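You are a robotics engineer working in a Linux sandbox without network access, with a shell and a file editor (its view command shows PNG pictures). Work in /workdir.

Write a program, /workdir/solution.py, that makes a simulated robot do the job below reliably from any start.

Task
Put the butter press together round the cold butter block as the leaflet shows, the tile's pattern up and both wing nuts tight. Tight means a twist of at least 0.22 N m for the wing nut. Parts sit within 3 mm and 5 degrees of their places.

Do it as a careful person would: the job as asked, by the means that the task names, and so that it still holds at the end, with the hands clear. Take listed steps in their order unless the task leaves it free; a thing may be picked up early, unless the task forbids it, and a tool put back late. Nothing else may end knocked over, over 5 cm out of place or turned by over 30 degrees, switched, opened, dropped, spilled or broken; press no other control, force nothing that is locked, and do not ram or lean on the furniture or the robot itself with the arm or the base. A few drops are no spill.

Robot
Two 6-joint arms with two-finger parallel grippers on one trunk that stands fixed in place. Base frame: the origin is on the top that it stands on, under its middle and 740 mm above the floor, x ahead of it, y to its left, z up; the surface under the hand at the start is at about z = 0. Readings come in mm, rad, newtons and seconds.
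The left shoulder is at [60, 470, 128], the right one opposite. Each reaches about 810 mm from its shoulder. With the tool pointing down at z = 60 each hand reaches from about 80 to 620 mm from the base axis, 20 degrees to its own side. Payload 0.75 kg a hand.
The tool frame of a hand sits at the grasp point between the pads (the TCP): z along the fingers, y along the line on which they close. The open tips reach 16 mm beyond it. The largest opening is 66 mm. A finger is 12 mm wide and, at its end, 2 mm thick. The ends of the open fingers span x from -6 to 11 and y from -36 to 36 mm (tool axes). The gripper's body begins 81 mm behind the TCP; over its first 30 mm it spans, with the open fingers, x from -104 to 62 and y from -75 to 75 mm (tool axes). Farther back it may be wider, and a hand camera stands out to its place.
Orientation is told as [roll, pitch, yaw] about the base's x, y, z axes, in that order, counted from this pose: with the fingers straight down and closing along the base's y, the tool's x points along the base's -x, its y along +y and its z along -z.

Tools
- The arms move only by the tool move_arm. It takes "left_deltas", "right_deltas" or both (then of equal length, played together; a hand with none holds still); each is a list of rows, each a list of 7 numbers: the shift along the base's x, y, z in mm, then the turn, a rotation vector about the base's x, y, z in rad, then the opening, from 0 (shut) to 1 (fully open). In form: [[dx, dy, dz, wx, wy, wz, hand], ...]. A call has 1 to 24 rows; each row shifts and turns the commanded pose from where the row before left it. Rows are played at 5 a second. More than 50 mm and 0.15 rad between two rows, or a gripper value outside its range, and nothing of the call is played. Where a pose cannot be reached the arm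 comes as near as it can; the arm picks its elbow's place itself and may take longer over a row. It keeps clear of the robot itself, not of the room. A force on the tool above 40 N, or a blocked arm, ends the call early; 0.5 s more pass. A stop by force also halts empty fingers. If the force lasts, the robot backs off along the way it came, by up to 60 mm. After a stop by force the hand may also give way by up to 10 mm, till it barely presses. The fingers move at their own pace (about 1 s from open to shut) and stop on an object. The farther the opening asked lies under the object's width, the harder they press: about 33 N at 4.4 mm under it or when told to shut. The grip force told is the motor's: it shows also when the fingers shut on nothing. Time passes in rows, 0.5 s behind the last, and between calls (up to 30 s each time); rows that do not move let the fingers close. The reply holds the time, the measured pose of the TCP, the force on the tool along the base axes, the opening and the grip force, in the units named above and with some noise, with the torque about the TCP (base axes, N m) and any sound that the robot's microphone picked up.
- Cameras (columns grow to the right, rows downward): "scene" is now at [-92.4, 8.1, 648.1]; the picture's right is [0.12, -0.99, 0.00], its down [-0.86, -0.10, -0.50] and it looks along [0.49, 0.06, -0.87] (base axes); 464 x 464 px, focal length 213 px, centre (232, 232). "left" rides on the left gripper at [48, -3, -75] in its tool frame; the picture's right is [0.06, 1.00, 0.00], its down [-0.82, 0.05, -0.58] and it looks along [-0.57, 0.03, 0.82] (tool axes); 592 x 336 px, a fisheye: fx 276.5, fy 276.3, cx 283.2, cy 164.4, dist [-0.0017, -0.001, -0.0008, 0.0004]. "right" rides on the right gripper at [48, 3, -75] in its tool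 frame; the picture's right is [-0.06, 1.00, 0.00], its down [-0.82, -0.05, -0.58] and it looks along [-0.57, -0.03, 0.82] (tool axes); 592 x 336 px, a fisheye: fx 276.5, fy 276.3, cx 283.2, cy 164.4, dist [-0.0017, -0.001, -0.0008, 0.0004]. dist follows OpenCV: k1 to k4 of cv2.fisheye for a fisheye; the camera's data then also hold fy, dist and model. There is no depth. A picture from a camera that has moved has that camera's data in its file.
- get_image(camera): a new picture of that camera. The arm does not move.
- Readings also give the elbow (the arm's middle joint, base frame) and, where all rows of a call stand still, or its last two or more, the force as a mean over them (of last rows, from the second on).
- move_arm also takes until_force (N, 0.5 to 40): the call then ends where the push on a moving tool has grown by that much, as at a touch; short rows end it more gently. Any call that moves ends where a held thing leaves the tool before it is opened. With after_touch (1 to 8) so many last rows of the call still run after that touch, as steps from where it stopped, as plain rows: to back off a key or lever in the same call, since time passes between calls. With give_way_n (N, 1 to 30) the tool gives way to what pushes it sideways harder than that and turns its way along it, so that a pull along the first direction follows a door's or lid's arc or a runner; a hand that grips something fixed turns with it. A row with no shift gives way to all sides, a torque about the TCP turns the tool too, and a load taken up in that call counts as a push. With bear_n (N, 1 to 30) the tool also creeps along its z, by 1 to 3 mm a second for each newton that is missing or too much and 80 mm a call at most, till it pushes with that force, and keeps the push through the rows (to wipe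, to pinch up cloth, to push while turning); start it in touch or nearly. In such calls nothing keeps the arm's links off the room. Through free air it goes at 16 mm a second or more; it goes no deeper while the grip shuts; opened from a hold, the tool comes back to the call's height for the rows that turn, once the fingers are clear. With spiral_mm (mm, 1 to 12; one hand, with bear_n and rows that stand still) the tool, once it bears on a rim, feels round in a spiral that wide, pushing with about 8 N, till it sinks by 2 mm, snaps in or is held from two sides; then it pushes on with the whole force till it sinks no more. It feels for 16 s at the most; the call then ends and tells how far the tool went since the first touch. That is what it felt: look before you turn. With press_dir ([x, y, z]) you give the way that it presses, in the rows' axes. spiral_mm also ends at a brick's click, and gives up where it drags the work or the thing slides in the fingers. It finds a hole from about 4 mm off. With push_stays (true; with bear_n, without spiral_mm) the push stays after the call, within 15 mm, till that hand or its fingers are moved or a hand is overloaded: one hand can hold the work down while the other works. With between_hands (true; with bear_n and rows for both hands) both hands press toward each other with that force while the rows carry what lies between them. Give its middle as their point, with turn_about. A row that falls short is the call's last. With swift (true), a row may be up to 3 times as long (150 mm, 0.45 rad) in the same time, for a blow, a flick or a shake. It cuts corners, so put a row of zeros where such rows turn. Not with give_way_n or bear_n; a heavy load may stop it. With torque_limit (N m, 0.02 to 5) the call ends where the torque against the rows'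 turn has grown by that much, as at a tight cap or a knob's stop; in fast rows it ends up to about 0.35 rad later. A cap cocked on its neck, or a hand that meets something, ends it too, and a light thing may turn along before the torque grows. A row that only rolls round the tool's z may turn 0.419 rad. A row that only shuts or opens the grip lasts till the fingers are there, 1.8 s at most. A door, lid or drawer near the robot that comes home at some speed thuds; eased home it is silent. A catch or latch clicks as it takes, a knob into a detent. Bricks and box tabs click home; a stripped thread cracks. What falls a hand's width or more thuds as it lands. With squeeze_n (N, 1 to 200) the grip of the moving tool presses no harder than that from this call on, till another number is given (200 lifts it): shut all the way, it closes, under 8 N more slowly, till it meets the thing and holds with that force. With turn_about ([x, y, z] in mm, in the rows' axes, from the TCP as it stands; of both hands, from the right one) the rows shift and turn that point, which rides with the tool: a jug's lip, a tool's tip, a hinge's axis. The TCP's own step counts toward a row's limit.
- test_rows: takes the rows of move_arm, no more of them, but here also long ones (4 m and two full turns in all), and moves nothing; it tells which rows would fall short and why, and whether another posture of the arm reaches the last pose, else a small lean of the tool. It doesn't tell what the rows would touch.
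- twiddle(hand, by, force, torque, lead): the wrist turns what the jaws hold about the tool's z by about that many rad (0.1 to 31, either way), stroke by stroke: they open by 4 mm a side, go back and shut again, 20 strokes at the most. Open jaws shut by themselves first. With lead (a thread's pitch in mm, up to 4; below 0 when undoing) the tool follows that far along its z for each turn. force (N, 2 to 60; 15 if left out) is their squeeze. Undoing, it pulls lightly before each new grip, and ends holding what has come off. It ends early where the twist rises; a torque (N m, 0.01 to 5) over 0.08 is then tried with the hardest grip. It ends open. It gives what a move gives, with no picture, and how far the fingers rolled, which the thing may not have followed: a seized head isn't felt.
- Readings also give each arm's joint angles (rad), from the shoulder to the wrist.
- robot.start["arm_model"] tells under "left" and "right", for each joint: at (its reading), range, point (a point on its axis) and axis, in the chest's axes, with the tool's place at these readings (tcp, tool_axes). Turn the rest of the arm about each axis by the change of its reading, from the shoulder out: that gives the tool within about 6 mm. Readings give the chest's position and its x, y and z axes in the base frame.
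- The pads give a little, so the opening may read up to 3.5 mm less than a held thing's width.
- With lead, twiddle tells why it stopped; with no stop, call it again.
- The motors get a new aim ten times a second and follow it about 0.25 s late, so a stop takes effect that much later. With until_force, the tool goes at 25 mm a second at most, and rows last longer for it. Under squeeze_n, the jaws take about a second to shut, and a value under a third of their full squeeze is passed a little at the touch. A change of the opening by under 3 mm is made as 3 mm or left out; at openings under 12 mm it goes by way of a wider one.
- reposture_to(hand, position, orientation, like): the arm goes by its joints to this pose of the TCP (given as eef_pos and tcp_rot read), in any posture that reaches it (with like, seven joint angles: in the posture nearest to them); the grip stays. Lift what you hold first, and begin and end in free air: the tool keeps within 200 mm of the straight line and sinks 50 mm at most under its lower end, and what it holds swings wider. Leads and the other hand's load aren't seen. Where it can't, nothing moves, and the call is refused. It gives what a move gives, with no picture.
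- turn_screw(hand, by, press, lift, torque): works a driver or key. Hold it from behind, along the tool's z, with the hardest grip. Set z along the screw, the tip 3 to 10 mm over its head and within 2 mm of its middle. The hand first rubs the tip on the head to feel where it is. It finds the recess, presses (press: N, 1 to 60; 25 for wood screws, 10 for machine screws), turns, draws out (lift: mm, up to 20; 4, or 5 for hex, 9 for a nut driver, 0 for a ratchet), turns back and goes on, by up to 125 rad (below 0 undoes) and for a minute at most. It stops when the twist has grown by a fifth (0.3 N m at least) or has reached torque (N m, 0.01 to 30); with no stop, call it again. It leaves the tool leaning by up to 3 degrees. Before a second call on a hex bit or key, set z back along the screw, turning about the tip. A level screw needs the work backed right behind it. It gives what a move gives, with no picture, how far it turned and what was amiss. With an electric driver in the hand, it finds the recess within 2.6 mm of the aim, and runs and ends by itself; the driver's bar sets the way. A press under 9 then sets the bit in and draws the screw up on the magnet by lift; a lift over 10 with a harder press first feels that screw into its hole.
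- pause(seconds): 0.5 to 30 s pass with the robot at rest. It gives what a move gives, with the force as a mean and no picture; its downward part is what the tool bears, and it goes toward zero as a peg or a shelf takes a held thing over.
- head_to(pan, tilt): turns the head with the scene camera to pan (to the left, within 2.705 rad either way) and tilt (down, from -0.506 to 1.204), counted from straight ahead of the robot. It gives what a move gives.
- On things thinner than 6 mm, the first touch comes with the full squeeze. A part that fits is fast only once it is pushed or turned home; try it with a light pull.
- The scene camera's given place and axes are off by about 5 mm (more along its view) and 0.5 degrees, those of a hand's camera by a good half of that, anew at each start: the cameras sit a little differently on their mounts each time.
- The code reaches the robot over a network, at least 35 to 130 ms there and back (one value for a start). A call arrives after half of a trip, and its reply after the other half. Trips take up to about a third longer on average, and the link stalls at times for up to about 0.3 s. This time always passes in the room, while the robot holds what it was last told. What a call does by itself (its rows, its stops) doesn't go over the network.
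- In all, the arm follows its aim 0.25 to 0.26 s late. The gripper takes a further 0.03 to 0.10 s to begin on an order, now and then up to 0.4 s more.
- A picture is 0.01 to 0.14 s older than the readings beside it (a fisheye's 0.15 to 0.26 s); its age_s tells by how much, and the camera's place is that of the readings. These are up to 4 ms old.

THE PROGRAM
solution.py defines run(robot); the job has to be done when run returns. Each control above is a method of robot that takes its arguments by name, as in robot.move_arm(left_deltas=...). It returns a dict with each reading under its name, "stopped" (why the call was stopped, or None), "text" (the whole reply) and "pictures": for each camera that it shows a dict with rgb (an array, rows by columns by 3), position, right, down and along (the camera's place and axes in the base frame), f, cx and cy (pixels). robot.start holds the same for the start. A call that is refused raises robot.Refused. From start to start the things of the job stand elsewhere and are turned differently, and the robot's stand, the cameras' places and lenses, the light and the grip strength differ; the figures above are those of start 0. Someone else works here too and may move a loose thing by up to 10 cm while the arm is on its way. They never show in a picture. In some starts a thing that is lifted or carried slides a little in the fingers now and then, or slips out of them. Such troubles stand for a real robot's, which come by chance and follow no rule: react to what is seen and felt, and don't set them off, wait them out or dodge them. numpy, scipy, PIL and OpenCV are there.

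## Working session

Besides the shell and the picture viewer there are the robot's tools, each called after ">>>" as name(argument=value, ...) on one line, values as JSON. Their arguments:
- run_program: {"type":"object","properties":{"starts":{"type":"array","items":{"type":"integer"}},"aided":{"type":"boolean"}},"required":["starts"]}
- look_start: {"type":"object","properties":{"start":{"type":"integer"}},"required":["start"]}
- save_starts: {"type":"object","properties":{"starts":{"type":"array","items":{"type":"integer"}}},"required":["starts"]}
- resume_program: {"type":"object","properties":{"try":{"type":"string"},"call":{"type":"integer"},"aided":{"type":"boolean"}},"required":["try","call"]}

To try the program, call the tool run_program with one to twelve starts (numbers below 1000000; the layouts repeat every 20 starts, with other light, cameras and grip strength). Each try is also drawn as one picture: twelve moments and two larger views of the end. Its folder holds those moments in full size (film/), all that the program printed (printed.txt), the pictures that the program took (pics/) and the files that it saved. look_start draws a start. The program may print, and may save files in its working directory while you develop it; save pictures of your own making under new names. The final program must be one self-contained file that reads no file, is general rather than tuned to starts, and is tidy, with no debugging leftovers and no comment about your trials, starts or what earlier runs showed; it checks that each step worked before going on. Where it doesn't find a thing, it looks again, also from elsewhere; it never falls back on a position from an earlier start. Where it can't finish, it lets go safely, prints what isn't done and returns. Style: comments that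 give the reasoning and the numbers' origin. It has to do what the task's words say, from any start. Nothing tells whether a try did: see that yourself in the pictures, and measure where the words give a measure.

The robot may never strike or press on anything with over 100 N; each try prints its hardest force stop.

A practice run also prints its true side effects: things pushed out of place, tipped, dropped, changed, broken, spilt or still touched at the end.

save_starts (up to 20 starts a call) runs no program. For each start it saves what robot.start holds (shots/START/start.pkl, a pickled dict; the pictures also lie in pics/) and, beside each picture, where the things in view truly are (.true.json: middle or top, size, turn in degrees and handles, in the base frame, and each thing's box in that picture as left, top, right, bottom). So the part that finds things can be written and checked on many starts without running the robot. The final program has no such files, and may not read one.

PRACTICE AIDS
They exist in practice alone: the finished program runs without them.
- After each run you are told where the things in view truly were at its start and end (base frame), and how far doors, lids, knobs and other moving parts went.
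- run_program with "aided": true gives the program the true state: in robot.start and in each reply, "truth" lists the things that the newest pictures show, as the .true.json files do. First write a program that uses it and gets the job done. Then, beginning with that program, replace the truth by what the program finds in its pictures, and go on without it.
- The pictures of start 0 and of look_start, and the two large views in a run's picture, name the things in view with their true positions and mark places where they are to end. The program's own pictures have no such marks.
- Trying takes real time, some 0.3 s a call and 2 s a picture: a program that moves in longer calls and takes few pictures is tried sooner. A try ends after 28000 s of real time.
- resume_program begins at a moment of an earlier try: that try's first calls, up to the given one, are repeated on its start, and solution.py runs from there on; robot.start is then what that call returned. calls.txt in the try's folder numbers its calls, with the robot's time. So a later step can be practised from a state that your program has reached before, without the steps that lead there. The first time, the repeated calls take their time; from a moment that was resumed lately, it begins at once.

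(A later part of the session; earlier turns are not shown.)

```bash
cd /workdir; cat dev/p1_arm.py dev/p2_vision.py
```

```text
from collections import namedtuple

import cv2
import numpy as np
from scipy.optimize import least_squares
from scipy.spatial.transform import Rotation

# ---------------------------------------------------------------------------
# Poses: 4 x 4 matrices, in mm and rad
# ---------------------------------------------------------------------------


def pose(rotation=np.eye(3), place=(0, 0, 0)):
    result = np.eye(4)
    result[:3, :3], result[:3, 3] = rotation, place
    return result


def shift(x=0, y=0, z=0):
    return pose(place=(x, y, z))


def turn(x=0, y=0, z=0):
    """The turn by a rotation vector."""
    return pose(cv2.Rodrigues(np.array([x, y, z], float))[0])


def nudge(step):
    """The pose for six numbers: a rotation vector and a shift."""
    return shift(*step[3:]) @ turn(*step[:3])


def six(p):
    """The inverse of nudge."""
    return np.r_[Rotation.from_matrix(p[:3, :3]).as_rotvec(), p[:3, 3]]


def inv(p):
    return pose(p[:3, :3].T, -p[:3, :3].T @ p[:3, 3])


def apply(p, points):
    return np.asarray(points, float) @ p[:3, :3].T + p[:3, 3]


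def heading(p):
    return np.arctan2(p[1, 0], p[0, 0])


def flat(p):
    """A pose, set level on the table."""
    return shift(*p[:2, 3]) @ turn(z=heading(p))


def slope(p):
    """The angle between a pose's z and the vertical."""
    return np.arccos(np.clip(p[2, 2], -1, 1))


def distance(a, b):
    return np.linalg.norm(a[:3, 3] - b[:3, 3])


def between(a, b, share):
    step = six(inv(a) @ b)
    return a @ nudge(share * step)


def pointing_down(yaw=0, lean=0):
    """The tool's turn when it faces along yaw, its fingers leaning ahead."""
    return turn(z=yaw) @ turn(y=np.pi - lean)


# ---------------------------------------------------------------------------
# The arms
# ---------------------------------------------------------------------------

# Link lengths and joint ranges as in robot.start["arm_model"]. Here the
# shoulder and elbow angles count from the upright and the straight arm.
UPPER_ARM, FOREARM, WRIST_TO_TCP = 305.9, 300.0, 200.0
JOINT_LOW = np.array([-3.0, -1.55, 0.22, -2.0, 0.25, -2.98])
JOINT_HIGH = np.array([3.0, 1.38, 2.85, 2.0, 2.12, 2.98])
FULL_OPENING = 66.0
# A joint stays where it is while its command is within about 0.01 rad (the
# shoulder) or 0.006 rad (the others). These steps cross that band both ways.
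TAKE_UP = np.array([0.020, 0.030, 0.016, 0.020, 0.020, 0.025])


class Arm:
    """One arm. Poses given to it and by it are true ones, as far as its joint
    offsets are known; `aim` is the command, in the robot's own terms."""

    def __init__(self, robot, side):
        self.robot, self.side = robot, side
        model = robot.start["arm_model"][side]
        self.shoulder = np.add(model["point"][1], robot.start["chest position"])
        self.offsets = np.zeros(6)
        self.aim = self.sent = self.read()
        self.opening = FULL_OPENING

    @property
    def reply(self):
        return self.robot.reply

    def forward(self, q):
        upper = turn(z=q[0]) @ turn(y=q[1])
        fore = upper @ turn(y=q[2])
        tool = fore @ turn(z=q[3]) @ turn(y=q[4]) @ turn(z=q[5])
        tool[:3, 3] = (self.shoulder + UPPER_ARM * upper[:3, 2]
                       + FOREARM * fore[:3, 2] + WRIST_TO_TCP * tool[:3, 2])
        return tool

    def stretch(self, tool):
        """The distance from the shoulder to the wrist."""
        return np.linalg.norm(apply(tool, (0, 0, -WRIST_TO_TCP)) - self.shoulder)

    def joints(self, tool):
        """Joint angles for a pose; out of reach, those of the straight arm."""
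        x, y, z = apply(tool, (0, 0, -WRIST_TO_TCP)) - self.shoulder
        cosine = (x * x + y * y + z * z - UPPER_ARM ** 2 - FOREARM ** 2) / (2 * UPPER_ARM * FOREARM)
        elbow = np.arccos(np.clip(cosine, -1, 1))
        swing = np.arctan2(y, x)
        lift = np.arctan2(np.hypot(x, y), z) - np.arctan2(
            FOREARM * np.sin(elbow), UPPER_ARM + FOREARM * np.cos(elbow))
        wrist = (turn(z=swing) @ turn(y=lift + elbow))[:3, :3].T @ tool[:3, :3]
        return np.array([swing, lift, elbow, np.arctan2(wrist[1, 2], wrist[0, 2]),
                         np.arccos(np.clip(wrist[2, 2], -1, 1)), np.arctan2(wrist[2, 1], -wrist[2, 0])])

    def reaches(self, tool):
        q = self.joints(tool) - self.offsets
        return bool(np.all(q > JOINT_LOW) and np.all(q < JOINT_HIGH))

    def read(self):
        roll_pitch_yaw = self.reply[self.side + "_tcp_rot"]
        return pose(Rotation.from_euler("xyz", roll_pitch_yaw).as_matrix(),
                    self.reply[self.side + "_eef_pos"]) @ pointing_down()

    def true(self, read):
        return self.forward(self.joints(read) + self.offsets)

    def command(self, tool):
        return self.forward(self.joints(tool) - self.offsets)

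    @property
    def tool(self):
        return self.true(self.read())

    @property
    def width(self):
        return self.reply[self.side + "_gripper_width"]

    @property
    def force(self):
        return np.array(self.reply[self.side + "_wrist_force"])

    def send(self, steps, opening, **options):
        """Plays rows of six numbers. Tells why it was stopped, if it was."""
        if opening is not None:
            self.opening = float(np.clip(opening, 0, FULL_OPENING))
        for first in range(0, len(steps), 24):
            rows = [[*map(float, step), self.opening / FULL_OPENING] for step in steps[first:first + 24]]
            self.robot.reply = self.robot.move_arm(**{self.side + "_deltas": rows}, **options)
            for row in rows:
                self.sent = turn(*row[3:6]) @ self.sent
            if self.reply["stopped"] or "out of reach" in self.reply["text"]:
                self.aim = self.sent = self.read()
                break
        return self.reply["stopped"]

    def play(self, aims, opening=None, still=0, pace=40.0, **options):
        """Runs through commanded poses, at most `pace` mm a row, and then
        stands still for some rows."""
        steps = []
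        for aim in aims:
            spin = six(aim @ inv(self.aim))[:3]
            count = int(max(distance(aim, self.aim) / pace, np.linalg.norm(spin) / 0.14)) + 1
            steps += [np.r_[aim[:3, 3] - self.aim[:3, 3], spin] / count] * count
            self.aim = aim
        return self.send(steps + [np.zeros(6)] * still, opening, **options)

    def roll(self, angle, pace, opening=None, sink=0.0, still=0, **options):
        """Turns the last joint alone, at most `pace` rad a row."""
        count = int(abs(angle) / pace) + 1
        self.aim = shift(z=-sink) @ self.aim @ turn(z=angle)
        steps = [np.r_[0, 0, -sink, angle * self.sent[:3, 2]] / count] * count
        return self.send(steps + [np.zeros(6)] * still, opening, **options)

    def swing(self, start, goal):
        """Poses from one to another with all joints moving evenly, which
        stays within reach and within the joints' ranges."""
        a, b = self.joints(start), self.joints(goal)
        count = int(np.max(np.abs(b - a) / [0.06, 0.06, 0.08, 0.12, 0.12, 0.12])) + 1
        return [self.forward(a + (b - a) * (i + 1) / count) for i in range(count)]
from p1_arm import *  # DEV

# ---------------------------------------------------------------------------
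# Shapes, and fitting their edges to a picture
# ---------------------------------------------------------------------------


class Shape:
    """A solid of plates (a convex outline in x and z, counterclockwise, and its
    two faces' y) and upright cylinders (x, y, radius, z0, z1), less cuts and
    bores of the same kinds, with points strewn along its edges."""

    def __init__(self, plates=(), rounds=(), cuts=(), bores=(), lines=(), spacing=3.0):
        self.rounds = np.reshape([*rounds, *bores], (-1, 5)).astype(float)
        self.signs = np.repeat([1, -1, 1, -1], [len(plates), len(cuts), len(rounds), len(bores)])
        self.flanks, self.spacing = rounds, spacing
        faces, seams = [], []
        for outline, *sides in (*plates, *cuts):
            near, far = (np.insert(np.array(outline, float), 1, y, axis=1) for y in sides)
            along = np.roll(near, -1, axis=0) - near
            out = np.cross((0, 1, 0), along) / np.linalg.norm(along, axis=1, keepdims=True)
            planes = np.r_[np.c_[out, np.sum(out * near, 1)], [(0, -1, 0, -sides[0]), (0, 1, 0, sides[1])]]
            faces.append(np.resize(planes, (8, 4)))
            for i in range(len(near)):
                seams += [(near[i], near[i] + along[i], out[i], planes[-2, :3]),
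                          (far[i], far[i] + along[i], out[i], planes[-1, :3]), (near[i], far[i], out[i], out[i - 1])]
        self.faces = np.reshape(faces, (-1, 8, 4))
        points, ways = [], []
        for a, b, first, second in seams:
            on, way = self.strew(a, b)
            keep = self.is_edge(on, first, second)
            points.append(on[keep]), ways.append(way[keep])
        for x, y, radius, *levels in self.rounds:
            angle = np.linspace(0, 2 * np.pi, max(16, int(2 * np.pi * radius / spacing)), False)
            out = np.c_[np.cos(angle), np.sin(angle), 0 * angle]
            for z in levels:
                on = radius * out + (x, y, z)
                keep = self.is_edge(on, out, np.eye(3)[2])
                points.append(on[keep]), ways.append(np.cross(out, (0, 0, 1))[keep])
        for ends in lines:
            on, way = self.strew(*np.array(ends, float))
            points.append(on), ways.append(way)
        self.points, self.ways = np.vstack(points), np.vstack(ways)
        self.middle = (self.points.min(0) + self.points.max(0)) / 2

    def strew(self, a, b):
        length = np.linalg.norm(b - a)
        count = max(2, int(length / self.spacing))
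        share = (np.arange(count)[:, None] + 0.5) / count
        return a + share * (b - a), np.tile((b - a) / length, (count, 1))

    def across_faces(self, vectors):
        return np.tensordot(vectors, self.faces[..., :3], (1, 2))

    def holds(self, points):
        p = points[:, None]
        in_plate = np.all(self.across_faces(points) < self.faces[..., 3], axis=2)
        x, y, radius, low, high = self.rounds.T
        in_round = (np.hypot(p[..., 0] - x, p[..., 1] - y) < radius) & (p[..., 2] > low) & (p[..., 2] < high)
        return np.c_[in_plate, in_round] @ self.signs > 0

    def is_edge(self, points, a, b):
        """Of the four quarters round a true edge, one or three are solid."""
        return sum(self.holds(points + 0.1 * (i * a + j * b)) * 1 for i in (-1, 1) for j in (-1, 1)) % 2 == 1

    def hides(self, points, eye):
        """Whether the line of sight to each point runs through the solid."""
        p, ray = points[:, None], (eye - points + 1e-6)[:, None]
        outward = self.across_faces(ray[:, 0])
        cross = (self.faces[..., 3] - self.across_faces(points)) / outward
        enter, leave = np.where(outward < 0, cross, 0).max(2), np.where(outward > 0, cross, 1).min(2)
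        off, flat = p[..., :2] - self.rounds[:, :2], ray[..., :2]
        square = np.sum(flat * flat, 2)
        middle = -np.sum(off * flat, 2) / square
        half = np.sqrt(np.maximum(middle ** 2 - (np.sum(off * off, 2) - self.rounds[:, 2] ** 2) / square, 0))
        a, b = (self.rounds[:, 3] - p[..., 2]) / ray[..., 2], (self.rounds[:, 4] - p[..., 2]) / ray[..., 2]
        enter = np.c_[enter, np.maximum(middle - half, np.minimum(a, b))]
        leave = np.c_[leave, np.minimum(middle + half, np.maximum(a, b))]
        inside = np.maximum(np.minimum(leave, 1) - np.maximum(enter, 0), 0) @ self.signs
        return inside * np.linalg.norm(ray[:, 0], axis=1) > 0.3

    def edges(self, eye):
        """The edge points that an eye sees, and the way the edge runs at each."""
        points, ways = [self.points], [self.ways]
        for x, y, radius, low, high in self.flanks:
            toward = np.arctan2(eye[1] - y, eye[0] - x)
            aside = np.arccos(min(1, radius / (np.hypot(eye[0] - x, eye[1] - y) + 1e-6)))
            for angle in (toward - aside, toward + aside):
                foot = np.array([x + radius * np.cos(angle), y + radius * np.sin(angle), 0])
                on, way = self.strew(foot + (0, 0, low), foot + (0, 0, high))
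                points.append(on), ways.append(way)
        points, ways = np.vstack(points), np.vstack(ways)
        seen = ~self.hides(points, eye)
        return points[seen], ways[seen]


def sample(image, pixels, how=cv2.INTER_LINEAR):
    """The image's values at an array of pixel places (a by b by 2)."""
    return cv2.remap(image, pixels.astype(np.float32), None, how)


# A fit's pose; the share of the edges in view that agree with it; the share
# of the edges that are in view; and what it tells, as an information matrix.
Fit = namedtuple("Fit", "place score share told")


class Picture:
    """A hand camera's picture, and where the camera was."""

    def __init__(self, data, camera=np.eye(4)):
        self.camera, self.blurs = camera, {}
        self.data, self.rgb = data, np.asarray(data["rgb"], np.float32)
        self.focal = np.array([data["f"], data["fy"]])
        self.centre = np.array([data["cx"], data["cy"]])
        self.dist = data["dist"]
        # Slopes count against the brightness round them, so shade hides no edge.
        smooth = cv2.GaussianBlur(self.rgb, (0, 0), 0.7)
        gain = 20 / (cv2.GaussianBlur(self.rgb.mean(2), (0, 0), 6)[..., None] + 40)
        self.slopes = [cv2.Sobel(smooth, -1, 1, 0) * gain, cv2.Sobel(smooth, -1, 0, 1) * gain]
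        # The lens leaves the corners black, beyond about 1.06 rad from the axis.
        self.free = np.zeros(self.rgb.shape[:2], np.uint8)
        cv2.circle(self.free, tuple(map(int, self.centre)), int(1.06 * data["f"]), 1, -1)
        self.free[:3] = self.free[-3:] = self.free[:, :3] = self.free[:, -3:] = 0
        # Shapes, with their poses, that may stand in front of what is looked for.
        self.others = []

    def project(self, points):
        """Pixels of points, by OpenCV's fisheye model."""
        points = apply(inv(self.camera), points)
        radius = np.hypot(points[..., 0], points[..., 1]) + 1e-9
        angle = np.arctan2(radius, points[..., 2])
        k, square = self.dist, np.minimum(angle * angle, 1.7)
        bent = angle * (1 + square * (k[0] + square * (k[1] + square * (k[2] + square * k[3]))))
        return points[..., :2] * (bent / radius)[..., None] * self.focal + self.centre

    def cover(self, points, margin=3):
        """The free part of the picture, less the outline round these points."""
        hull = cv2.convexHull(np.rint(self.project(points)).astype(np.int32))
        free = cv2.fillConvexPoly(self.free.copy(), hull, 0)
        return cv2.polylines(free, [hull], True, 0, 2 * margin)

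    def outline(self, shape, place):
        """A shape's edge points in free view, their pixels and normals, and
        their share of all that face the camera."""
        points, ways = shape.edges((inv(place) @ self.camera)[:3, 3])
        pixels = self.project(apply(place, points))
        along = self.project(apply(place, points + 0.1 * ways)) - pixels
        along /= np.linalg.norm(along, axis=1, keepdims=True) + 1e-12
        seen = sample(self.free, pixels[None], cv2.INTER_NEAREST)[0] > 0
        for other, where in self.others:
            seen[seen] = ~other.hides(apply(inv(where) @ place, points[seen]), (inv(where) @ self.camera)[:3, 3])
        return points[seen], pixels[seen], along[seen] @ [[0, 1], [-1, 0]], seen.mean()

    def blurred(self, width):
        width = round(4 * width) / 4
        if width not in self.blurs:
            self.blurs[width] = [cv2.GaussianBlur(image, (0, 0), width) for image in self.slopes]
        return self.blurs[width]

    def match(self, pixels, normals, reach):
        """For each edge point, how far along its normal the picture has an
        edge (a near and strong one is preferred), how clear that is, and on
        which side it is brighter."""
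        steps = np.arange(-2 * reach - 1, 2 * reach + 1.1, 0.5)
        across = pixels[:, None] + steps[:, None] * normals[:, None]
        along = normals[:, None] @ [[0, 1], [-1, 0]]
        slope_across = sum(sample(image, across + offset * along, cv2.INTER_CUBIC) * normals[:, axis, None, None]
                           for offset in (-1, 0, 1) for axis, image in enumerate(self.slopes))
        strength = np.linalg.norm(slope_across, axis=2) / 3
        before, here, after = strength[:, :-2], strength[:, 1:-1], strength[:, 2:]
        merit = ((here > before) & (here >= after)) * here / (here + 10) * np.exp(-0.5 * (steps[1:-1] / reach) ** 2)
        best = np.arange(len(pixels)), merit.argmax(1)
        before, here, after, found = before[best], here[best], after[best], merit[best] > 0
        offset = steps[best[1] + 1] + found * 0.25 * (before - after) / np.minimum(before - 2 * here + after, -1e-6)
        bright_side = slope_across[best[0], best[1] + 1].sum(1) / (27 ** 0.5 * here + 1e-6)
        return offset, found * here ** 2 / (here ** 2 + 25), bright_side


def fit(pictures, shape, guess, doubt, start=None, farthest=2.5):
    """The pose near a guess at which a shape's edges lie on the pictures'.
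    `doubt` is the guess's spread: three turns and three shifts, along the
    shape's axes and about its middle."""
    # A seventh unknown is how far bright faces spill over their edges, in px.
    place, prior = guess if start is None else start, np.diag(1 / np.square([*doubt, 0.25]))
    middle = shift(*shape.middle)
    for reach in (*np.geomspace(farthest, 1, int(2 * farthest) + 1), 1):
        rows, shares = [], []
        for picture in pictures:
            points, pixels, normals, share = picture.outline(shape, place)
            shares.append(share)
            if len(points) >= 12:
                offset, clear, bright_side = picture.match(pixels, normals, reach)
                moved = picture.project(apply(place, points[:, None] + 0.01 * np.eye(3)))
                pull = np.einsum("nij,nj->ni", moved - pixels[:, None], normals) / 0.01
                # Neighbouring points err alike, so all count as 60 of 0.4 px.
                worth = np.full(len(points), min(1, 60 / len(points)) / 0.4 ** 2)
                rows.append(np.c_[offset, clear, worth, np.cross(points - shape.middle, pull), pull, -bright_side])
        if not rows:
            return Fit(guess, 0.0, 0.0, np.zeros((6, 6)))
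        (offset, clear, worth), jacobian = np.vstack(rows)[:, :3].T, np.vstack(rows)[:, 3:]
        step, away = np.zeros(7), np.r_[six(inv(guess @ middle) @ place @ middle), 0]
        for _ in range(3):
            weight = worth * clear / (1 + (2 * (offset - jacobian @ step) / reach) ** 2)
            told = jacobian.T @ (weight[:, None] * jacobian)
            step = np.linalg.solve(told + prior, jacobian.T @ (weight * offset) - prior @ away)
        place = place @ middle @ nudge(step[:6]) @ inv(middle)
    return Fit(place, float(np.mean(clear * np.exp(-(offset - jacobian @ step) ** 2))), max(shares), told[:6, :6])


def lattice(pictures, shape, guess, doubt, size=20000, tries=4):
    """Tries a lattice of poses out to twice the doubt. Returns the best few
    that differ, as (merit, pose), and the lattice's pitch in px."""
    views = []
    for picture in pictures:
        points, pixels, normals, _ = picture.outline(shape, guess)
        if len(points) >= 12:
            every = slice(None, None, len(points) * len(pictures) // 120 + 1)
            views.append((picture, points[every] - shape.middle, pixels[every], normals[every]))
    if not views:
        return [(0.0, guess)], 1.5
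    middle = guess @ shift(*shape.middle)
    # How the points move across their edges with each of the six freedoms;
    # the lattice runs along the mixes of these that move them most.
    moves = np.vstack([np.transpose([np.sum((picture.project(apply(middle @ nudge(step), points)) - pixels) * normals, 1)
                                     for step in 0.01 * np.diag(doubt)]) / 0.01
                       for picture, points, pixels, normals in views])
    _, sizes, mixes = np.linalg.svd(moves / np.sqrt(len(moves)), full_matrices=False)
    pitch = 1.5
    while np.prod(2 * np.rint(2 * sizes / pitch) + 1) > size:
        pitch *= 1.05
    grid = np.meshgrid(*[np.arange(-n, n + 1) * 2 / (n + 0.5) for n in np.rint(2 * sizes / pitch)])
    steps = np.stack(grid, -1).reshape(-1, 6) @ mixes * doubt
    spun = Rotation.from_rotvec(steps[:, :3]).as_matrix()
    merit = 0
    for picture, points, _, normals in views:
        where = picture.project(apply(middle, points @ spun.transpose(0, 2, 1) + steps[:, None, 3:]))
        strength = np.linalg.norm(sum(sample(image, where) * normals[:, axis, None]
                                      for axis, image in enumerate(picture.blurred(pitch / 2))), axis=2)
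        free = sample(picture.free, where, cv2.INTER_NEAREST)
        merit = merit + np.where(free, strength / (strength + 12 / pitch), 0.2).sum(1) / len(moves)
    found = []
    for _ in range(min(tries, len(merit))):
        best = merit.argmax()
        found.append((merit[best], middle @ nudge(steps[best]) @ shift(*-shape.middle)))
        merit[np.abs((steps - steps[best]) / doubt @ moves.T).mean(1) < 2.0] = 0
    return found, pitch


def search(pictures, shape, guess, doubt, tries=4, size=20000):
    """As fit, for a guess too rough for it."""
    starts, pitch = lattice(pictures, shape, guess, doubt, size, tries)
    return best_of(fit(pictures, shape, guess, doubt, start, pitch + 1) for _, start in starts)


def best_of(fits):
    return max(fits, key=lambda found: found.score)


def orient(pictures, shape, middle, turns, doubt, tries=5):
    """As search, for a thing that may lie in any of several ways."""
    starts = [(*found[0], pitch) for found, pitch in (
        lattice(pictures, shape, shift(*middle) @ way @ shift(*-shape.middle), doubt, 1500, 1) for way in turns)]
    starts.sort(key=lambda start: -start[0])
    return best_of(search(pictures, shape, place, np.multiply(doubt, [1, 1, 1, 0.5, 0.5, 0.5]), 2, 3000)
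                   for _, place, _ in starts[:tries])


def edge_maps(pictures, grid):
    """How clear an edge of each of eight directions is at each point of a
    grid in the room. In the mean over the pictures, only edges that really
    lie at the grid's height stay sharp."""
    total, count = np.zeros((8, *grid.shape[:2]), np.float32), np.zeros(grid.shape[:2], np.float32)
    for picture in pictures:
        pixels = picture.project(grid).astype(np.float32)
        steep = picture.camera[2, 3] - grid[..., 2] > 0.65 * np.linalg.norm(grid[..., :2] - picture.camera[:2, 3], axis=2)
        free = steep & (sample(picture.free, pixels, cv2.INTER_NEAREST) > 0)
        # The picture's slopes, turned from its own axes to the grid's.
        slopes = [sample(image, pixels)[free] for image in picture.slopes]
        ways = [np.gradient(pixels, axis=axis)[free] for axis in (0, 1)]
        scale = np.sqrt(np.sum(np.square(ways), (0, 2)) / 2)[:, None] + 1e-6
        gx, gy = ((slopes[0] * way[:, :1] + slopes[1] * way[:, 1:]) / scale for way in ways)
        xx, xy, yy = (gx * gx).sum(1), (gx * gy).sum(1), (gy * gy).sum(1)
        for i, angle in enumerate(np.arange(8) * np.pi / 8):
            along = np.maximum((xx - yy) * np.cos(2 * angle) + 2 * xy * np.sin(2 * angle), 0) / (xx + yy + 60)
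            total[i][free] += along * along
        count += free
    return (total + 0.02) / (count + 0.3)


def scan(pictures, shape, attitude, ground, count, turns=2):
    """The likeliest poses of a shape on a grid of ground points, by the
    outline that it has from above. Returns (merit, pose) pairs."""
    cell = ground[1, 0, 0] - ground[0, 0, 0]
    attitude = shift(*-apply(attitude, shape.middle) * (1, 1, 0) - (0, 0, apply(attitude, shape.points)[:, 2].min())) @ attitude
    points, ways = shape.edges(apply(inv(attitude), (0, 0, 5000)))
    points, ways = apply(attitude, points), ways @ attitude[:3, :3].T
    level = np.percentile(points[:, 2], 75)
    keep = np.flatnonzero((np.abs(points[:, 2] - level) < 6) & (np.abs(ways[:, 2]) < 0.5))
    keep = keep[::len(keep) // 70 + 1]
    reach = int(np.linalg.norm(points[keep, :2], axis=1).max() / cell) + 2
    maps = [np.pad(cv2.GaussianBlur(cv2.dilate(image, np.ones((2, 2))), (0, 0), 0.6), reach)
            for image in edge_maps(pictures, ground + (0, 0, level))]
    rows, columns = ground.shape[:2]
    yaws = np.linspace(0, 2 * np.pi / turns, int(4 * reach / turns) + 1, False)
    best, best_yaw = np.zeros((2, rows, columns), np.float32)
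    for yaw in yaws:
        cells = np.rint(apply(turn(z=yaw), points[keep])[:, :2] / cell).astype(int) + reach
        bins = np.rint((np.arctan2(ways[keep, 1], ways[keep, 0]) + yaw) * 8 / np.pi + 4).astype(int) % 8
        merit = sum(maps[i][row:row + rows, column:column + columns] for i, (row, column) in zip(bins, cells)) / len(keep)
        best_yaw[merit > best], best = yaw, np.maximum(merit, best)
    found = []
    for _ in range(count):
        row, column = np.unravel_index(best.argmax(), best.shape)
        found.append((best[row, column], shift(*ground[row, column]) @ turn(z=best_yaw[row, column]) @ attitude))
        cv2.circle(best, (int(column), int(row)), int(20 / cell), 0, -1)
    return found
```

```bash
cd /workdir; cat dev/p3_parts.py dev/p4_hand.py
```

```text
from p2_vision import *  # DEV

# ---------------------------------------------------------------------------
# The parts. Sizes in mm, measured in the hand cameras' pictures. Each part's
# origin is under its middle, with x along its length and z up.
# ---------------------------------------------------------------------------

BOTH = (-1, 1)
BASE_TOP, FLOOR, ROD_TOP = 30.0, 22.0, 136.5
ROD_X, SLOT_Y, NOTCH_X, HOLE_X, HOLE_Y = 100.0, 34.0, 56.0, 28.0, 48.0


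def box(half_x, half_y, low, high, x=0.0, y=0.0):
    return [(x - half_x, low), (x + half_x, low), (x + half_x, high), (x - half_x, high)], y - half_y, y + half_y


BASE = Shape([box(125, 68, 3, BASE_TOP)],
             rounds=[(i * ROD_X, 0, 3.8, BASE_TOP, ROD_TOP) for i in BOTH],
             cuts=[box(49.5, 25.3, FLOOR, BASE_TOP)] + [box(78.5, 6.45, FLOOR, BASE_TOP, y=i * SLOT_Y) for i in BOTH],
             bores=[(i * HOLE_X, j * HOLE_Y, 4.8, 12, BASE_TOP) for i in BOTH for j in BOTH], spacing=4)
# The tile's twelve printed ovals, as short tangents, fix its pose better than
# its pale outline does, and they show only while the pattern is up.
TILE = Shape([box(48.3, 24.6, 0.5, 20)], lines=[
    [(i * x + 4.1 * np.cos(a + da), j * 7.5 + 4.9 * np.sin(a + da), 20) for da in (-0.12, 0.12)]
    for i in BOTH for j in BOTH for x in (12.5, 22.5, 32.5) for a in np.arange(6) * np.pi / 3])
BUTTER = Shape([box(45.1, 23.3, 0.5, 33.3)])
LONG_BOARD = Shape([box(77.9, 6, 0, 64)], cuts=[box(6.5, 6, 36, 64, x=i * NOTCH_X) for i in BOTH])
END_BOARD = Shape([box(53.8, 6, 0, 56)], cuts=[box(6.6, 6, 0, 28.8, x=i * SLOT_Y) for i in BOTH])
PEG = Shape(rounds=[(0, 0, 4.6, 0, 18), (0, 0, 6.9, 18, 61.7)], spacing=1.5)
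BAR = Shape([box(48, 26.4, 0.5, 15.7), box(117.9, 16, 15.7, 30)], bores=[(i * ROD_X, 0, 4.8, 15.7, 30) for i in BOTH])
COLLAR = Shape(rounds=[(0, 0, 13, 0, 12)], bores=[(0, 0, 4.5, 0, 12)], spacing=1.5)
WING = np.array([(7, 2.6), (16.6, 5.3), (22, 13.4), (21, 24), (14, 25), (7, 13)])
NUT = Shape([(WING, -1.5, 1.5), (WING[::-1] * (-1, 1), -1.5, 1.5)], rounds=[(0, 0, 8.6, 0, 12)],
            bores=[(0, 0, 4.2, 0, 12)], spacing=1.5)
MAT = Shape([box(130, 140, 0, 8)], spacing=6)

# A finger in the tool's axes, with y counted outward from its pad: the tip's
# near and far corner, and points far up the outer and the inner edge.
FINGER = np.array([[8.82, 0.34, 17.4], [-0.98, -0.11, 16.2], [18.38, 23.88, -32.6], [-20.82, 5.53, -37.39]])


def finger(points, side, width):
    return (np.asarray(points, float) + (0, width / 2, 0)) * (1, side, 1)


def finger_edges(width):
    lines = []
    for side in BOTH:
        near, far, outer, inner = finger(FINGER, side, width)
        for a, b, first, last in ((near, outer, 0.04, 0.88), (near, far, 0.12, 0.88), (far, inner, 0.04, 1)):
            lines.append((a + first * (b - a), a + last * (b - a)))
    return Shape(lines=lines, spacing=1.5)


def mask_fingers(picture, tool, width):
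    """Takes the fingers out of a picture's free part: the blade, and the boss
    and carrier behind it, which fill the picture's lower corners."""
    blade = [*FINGER, (-30, 9, -62), (-30, 40, -66), (20, 4, -48)]
    boss = [(25.5, 0, -42), (25.5, 29, -42), (25.5, 29, -56), (25.5, 0, -56), (20, 29, -36), (20, 0, -36),
            (-5, 4, -66), (0, 70, -68), (20, 50, -62)]
    for side in BOTH:
        for corners in (blade, boss):
            corners = finger(corners, side, width)
            along = corners[:, None] + np.linspace(0, 1, 5)[:, None, None, None] * (corners - corners[:, None])
            picture.free = picture.cover(apply(tool, along.reshape(-1, 3)))


# The tips' corners, and the corners of the gripper's body and of its camera.
TIP_CORNERS = [(x, 2, 17) for x in (-1, 9)]
BODY_CORNERS = np.array([(x, side * y, z) for side in BOTH for x, y, z in (
    (-104, 30, -81), (-104, 30, -111), (-30, 75, -81), (30, 75, -81), (65, 25, -63), (65, 25, -111))])


def gripper_depth(points, opening):
    """How deep points (tool axes) lie in the room that the gripper takes up,
    the gap between its fingers included. Below zero they lie outside."""
    x, y, back = points[:, 0], np.abs(points[:, 1]), 17 - points[:, 2]
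    fingers = [back, 110 - back, x + 1 + 0.37 * back, 9 + 0.3 * back - x, opening / 2 + 2 + 0.46 * back - y]
    body = [back - 90, 230 - back, x + 104, 65 - x, 75 - y]
    return np.maximum(np.min(fingers, 0), np.min(body, 0))
from p3_parts import *  # DEV

# ---------------------------------------------------------------------------
# A hand: its camera, its calibration and its moves
# ---------------------------------------------------------------------------

# How far the joints' true angles may lie from their readings (one sigma).
OFFSET_DOUBT = np.array([0.015, 0.012, 0.012, 0.06, 0.03, 0.05])
VERBOSE = False  # DEV
ANY_POSE = np.array([0.1, 0.1, 0.1, 9, 9, 9])
TURN_ROUND = np.array([0, 0.022, 0.008, 0, 0.008, 0])
CLEAR_HEIGHT = ROD_TOP + 30


class Hand(Arm):
    def __init__(self, robot, side):
        super().__init__(robot, side)
        data = robot.start["pictures"][side]
        left, _, right = np.linalg.svd(np.transpose([data["right"], data["down"], data["along"]]))
        self.mount = inv(self.read()) @ pose(left @ right, data["position"])
        self.held = None
        self.grip = np.eye(4)

    def snap(self):
        picture = Picture(self.robot.get_image(camera=self.side)["pictures"][self.side], self.tool @ self.mount)
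        picture.hand, picture.read, picture.width = self, self.read(), self.width
        return picture

    def look(self):
        picture = self.snap()
        mask_fingers(picture, self.tool, picture.width)
        return picture

    def hold(self, grip):
        """Notes how the load sits. The pads centre it and square it up, so
        only its shifts along them and its turn between them are taken."""
        about = shift(*(self.grip @ shift(*self.held.shape.middle))[:3, 3])
        _, pitch, _, x, _, z = six(inv(about) @ grip @ inv(self.grip) @ about)
        self.grip = about @ nudge([0, pitch, 0, x, 0, z]) @ inv(about) @ self.grip

    def update(self, pictures):
        """Tells pictures anew where they were taken from."""
        for picture in pictures:
            picture.camera = self.true(picture.read) @ self.mount

    def find_mount(self, pictures):
        """Finds where the camera sits from the open fingers in its pictures.
        In the mean of several, only the fingers stay sharp."""
        mean = Picture(dict(pictures[0].data, rgb=np.mean([p.rgb for p in pictures], 0)), self.mount)
        found = search([mean], finger_edges(pictures[0].width), np.eye(4), [0.005] * 3 + [3] * 3)
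        if found.score > 0.6:
            self.mount = inv(found.place) @ self.mount
        self.update(pictures)
        for picture in pictures:
            mask_fingers(picture, self.true(picture.read), picture.width)

    def calibrate(self, things):
        """Finds the joint offsets under which things that lie flat on the
        table are seen flat, at its height, and in the same place from every
        side. Each thing comes as its shape and its (picture, fit) pairs.
        Returns their poses."""
        # Beyond a fit's own doubt, the arm's play moves the camera by this much.
        play = np.diag(np.square([0.002] * 3 + [0.4] * 3))
        seen = [[(self.joints(picture.read), self.mount @ inv(picture.camera) @ found.place @ shift(*shape.middle),
                  np.linalg.cholesky(np.linalg.inv(np.linalg.inv(found.told + 1e-3 * np.eye(6)) + play)).T)
                 for picture, found in pairs] for shape, pairs in things]

        def places(x):
            return [shift(dx, dy, dz) @ flat(pairs[0][1].place) @ turn(z=spin)
                    for (_, pairs), (dx, dy, dz, spin) in zip(things, x[6:].reshape(-1, 4))]

        def misses(x):
            result = [x[:6] / OFFSET_DOUBT, x[8::4]]
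            for (shape, _), place, views in zip(things, places(x), seen):
                middle = place @ shift(*shape.middle)
                result += [weight @ six(inv(self.forward(q + x[:6]) @ local) @ middle) for q, local, weight in views]
            return np.concatenate(result)

        start = np.r_[self.offsets, np.zeros(4 * len(things))]
        scale = np.r_[OFFSET_DOUBT, [10, 10, 1, 0.03] * len(things)]
        x = least_squares(misses, start, x_scale=scale, loss="soft_l1", f_scale=2, max_nfev=30).x
        self.offsets = x[:6]
        return places(x)

    def within_reach(self, aim):
        """A commanded pose, leaned outward about the TCP as far as the arm needs."""
        out = aim[:2, 3] - self.shoulder[:2]
        axis = np.array([out[1], -out[0], 0]) / np.linalg.norm(out)
        for lean in np.arange(0, 1.0, 0.02):
            leaned = pose((turn(*lean * axis) @ aim)[:3, :3], aim[:3, 3])
            if self.stretch(leaned) < 592 and self.joints(leaned)[4] < JOINT_HIGH[4]:
                return leaned
        return aim

    def line(self, start, goal):
        count = int(distance(start, goal) / 30) + 1
        return [self.within_reach(between(start, goal, (i + 1) / count)) for i in range(count)]

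    def raised(self, aim):
        """A commanded pose, lifted till fingers and load clear everything on the table."""
        points = np.vstack([BODY_CORNERS, TIP_CORNERS] + [apply(self.grip, held.shape.points) for held in [self.held] if held])
        lowest = apply(self.true(aim), points)[:, 2].min()
        return shift(z=max(CLEAR_HEIGHT - lowest, 0)) @ aim

    def travel(self, goal, opening=None):
        """Goes up, across and down to a pose."""
        start, goal = self.aim, self.command(goal)
        up, down = self.line(start, self.raised(start)), self.line(goal, self.raised(goal))
        path = up + self.swing(up[-1], down[-1]) + down[-2::-1] + [self.within_reach(goal)]
        return self.play(path, opening, still=2)

    def settle(self, goal, opening=None, rise=10.0, within=0.3, tries=4):
        """Comes to a pose precisely. Friction holds each joint short of its
        command, so every try backs off and lets all joints arrive from the
        side that they keep on the way down; what is missing is added. Arrivals
        scatter by about 0.5 mm, so a small miss is only half believed."""
        goal = self.command(goal)
        q = self.joints(goal)
        way = np.where(self.joints(shift(z=-10) @ goal) - q < -0.001, -1, 1)
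        back = shift(z=rise) @ self.forward(q - way * TAKE_UP)
        foot = shift(z=17) if self.held is None else self.grip @ shift(z=self.held.foot)
        for _ in range(tries):
            stopped = self.play([back, back] + [between(back, goal, share) for share in (0.55, 0.85, 1)], opening, still=2)
            miss = six(inv(goal @ foot) @ self.read() @ foot)
            size = np.linalg.norm(miss * [30, 30, 60, 1, 1, 0.3])
            self.aim = between(goal, self.read(), 1 if stopped or size > 2 else 0.5)
            if VERBOSE: print("   settle", (miss * [1e3, 1e3, 1e3, 1, 1, 1]).round(2))  # DEV
            if stopped or size < within:
                break
        return stopped

    def slide(self, step, opening=None, pace=10.0, still=2, **options):
        """Shifts the command by a step in the robot's axes."""
        return self.play(self.line(self.aim, shift(*step) @ self.aim), opening, still, pace, **options)

    def rise(self, height, pace=8.0):
        """Lifts the tool straight up after a way down. The joints that turn
        round first cross their friction together, else the tool veers by 5 mm."""
        goal, q = self.tool[2, 3] + height, self.joints(self.aim)
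        way = np.sign(np.round(self.joints(shift(z=10) @ self.aim) - q, 3))
        start = self.forward(q + way * TURN_ROUND)
        stopped = self.play([start] + self.line(start, shift(z=height) @ start), pace=pace, still=0)
        if not stopped and self.tool[2, 3] < goal - 3:
            stopped = self.slide((0, 0, goal - self.tool[2, 3]), pace=pace, still=0)
        return stopped
```

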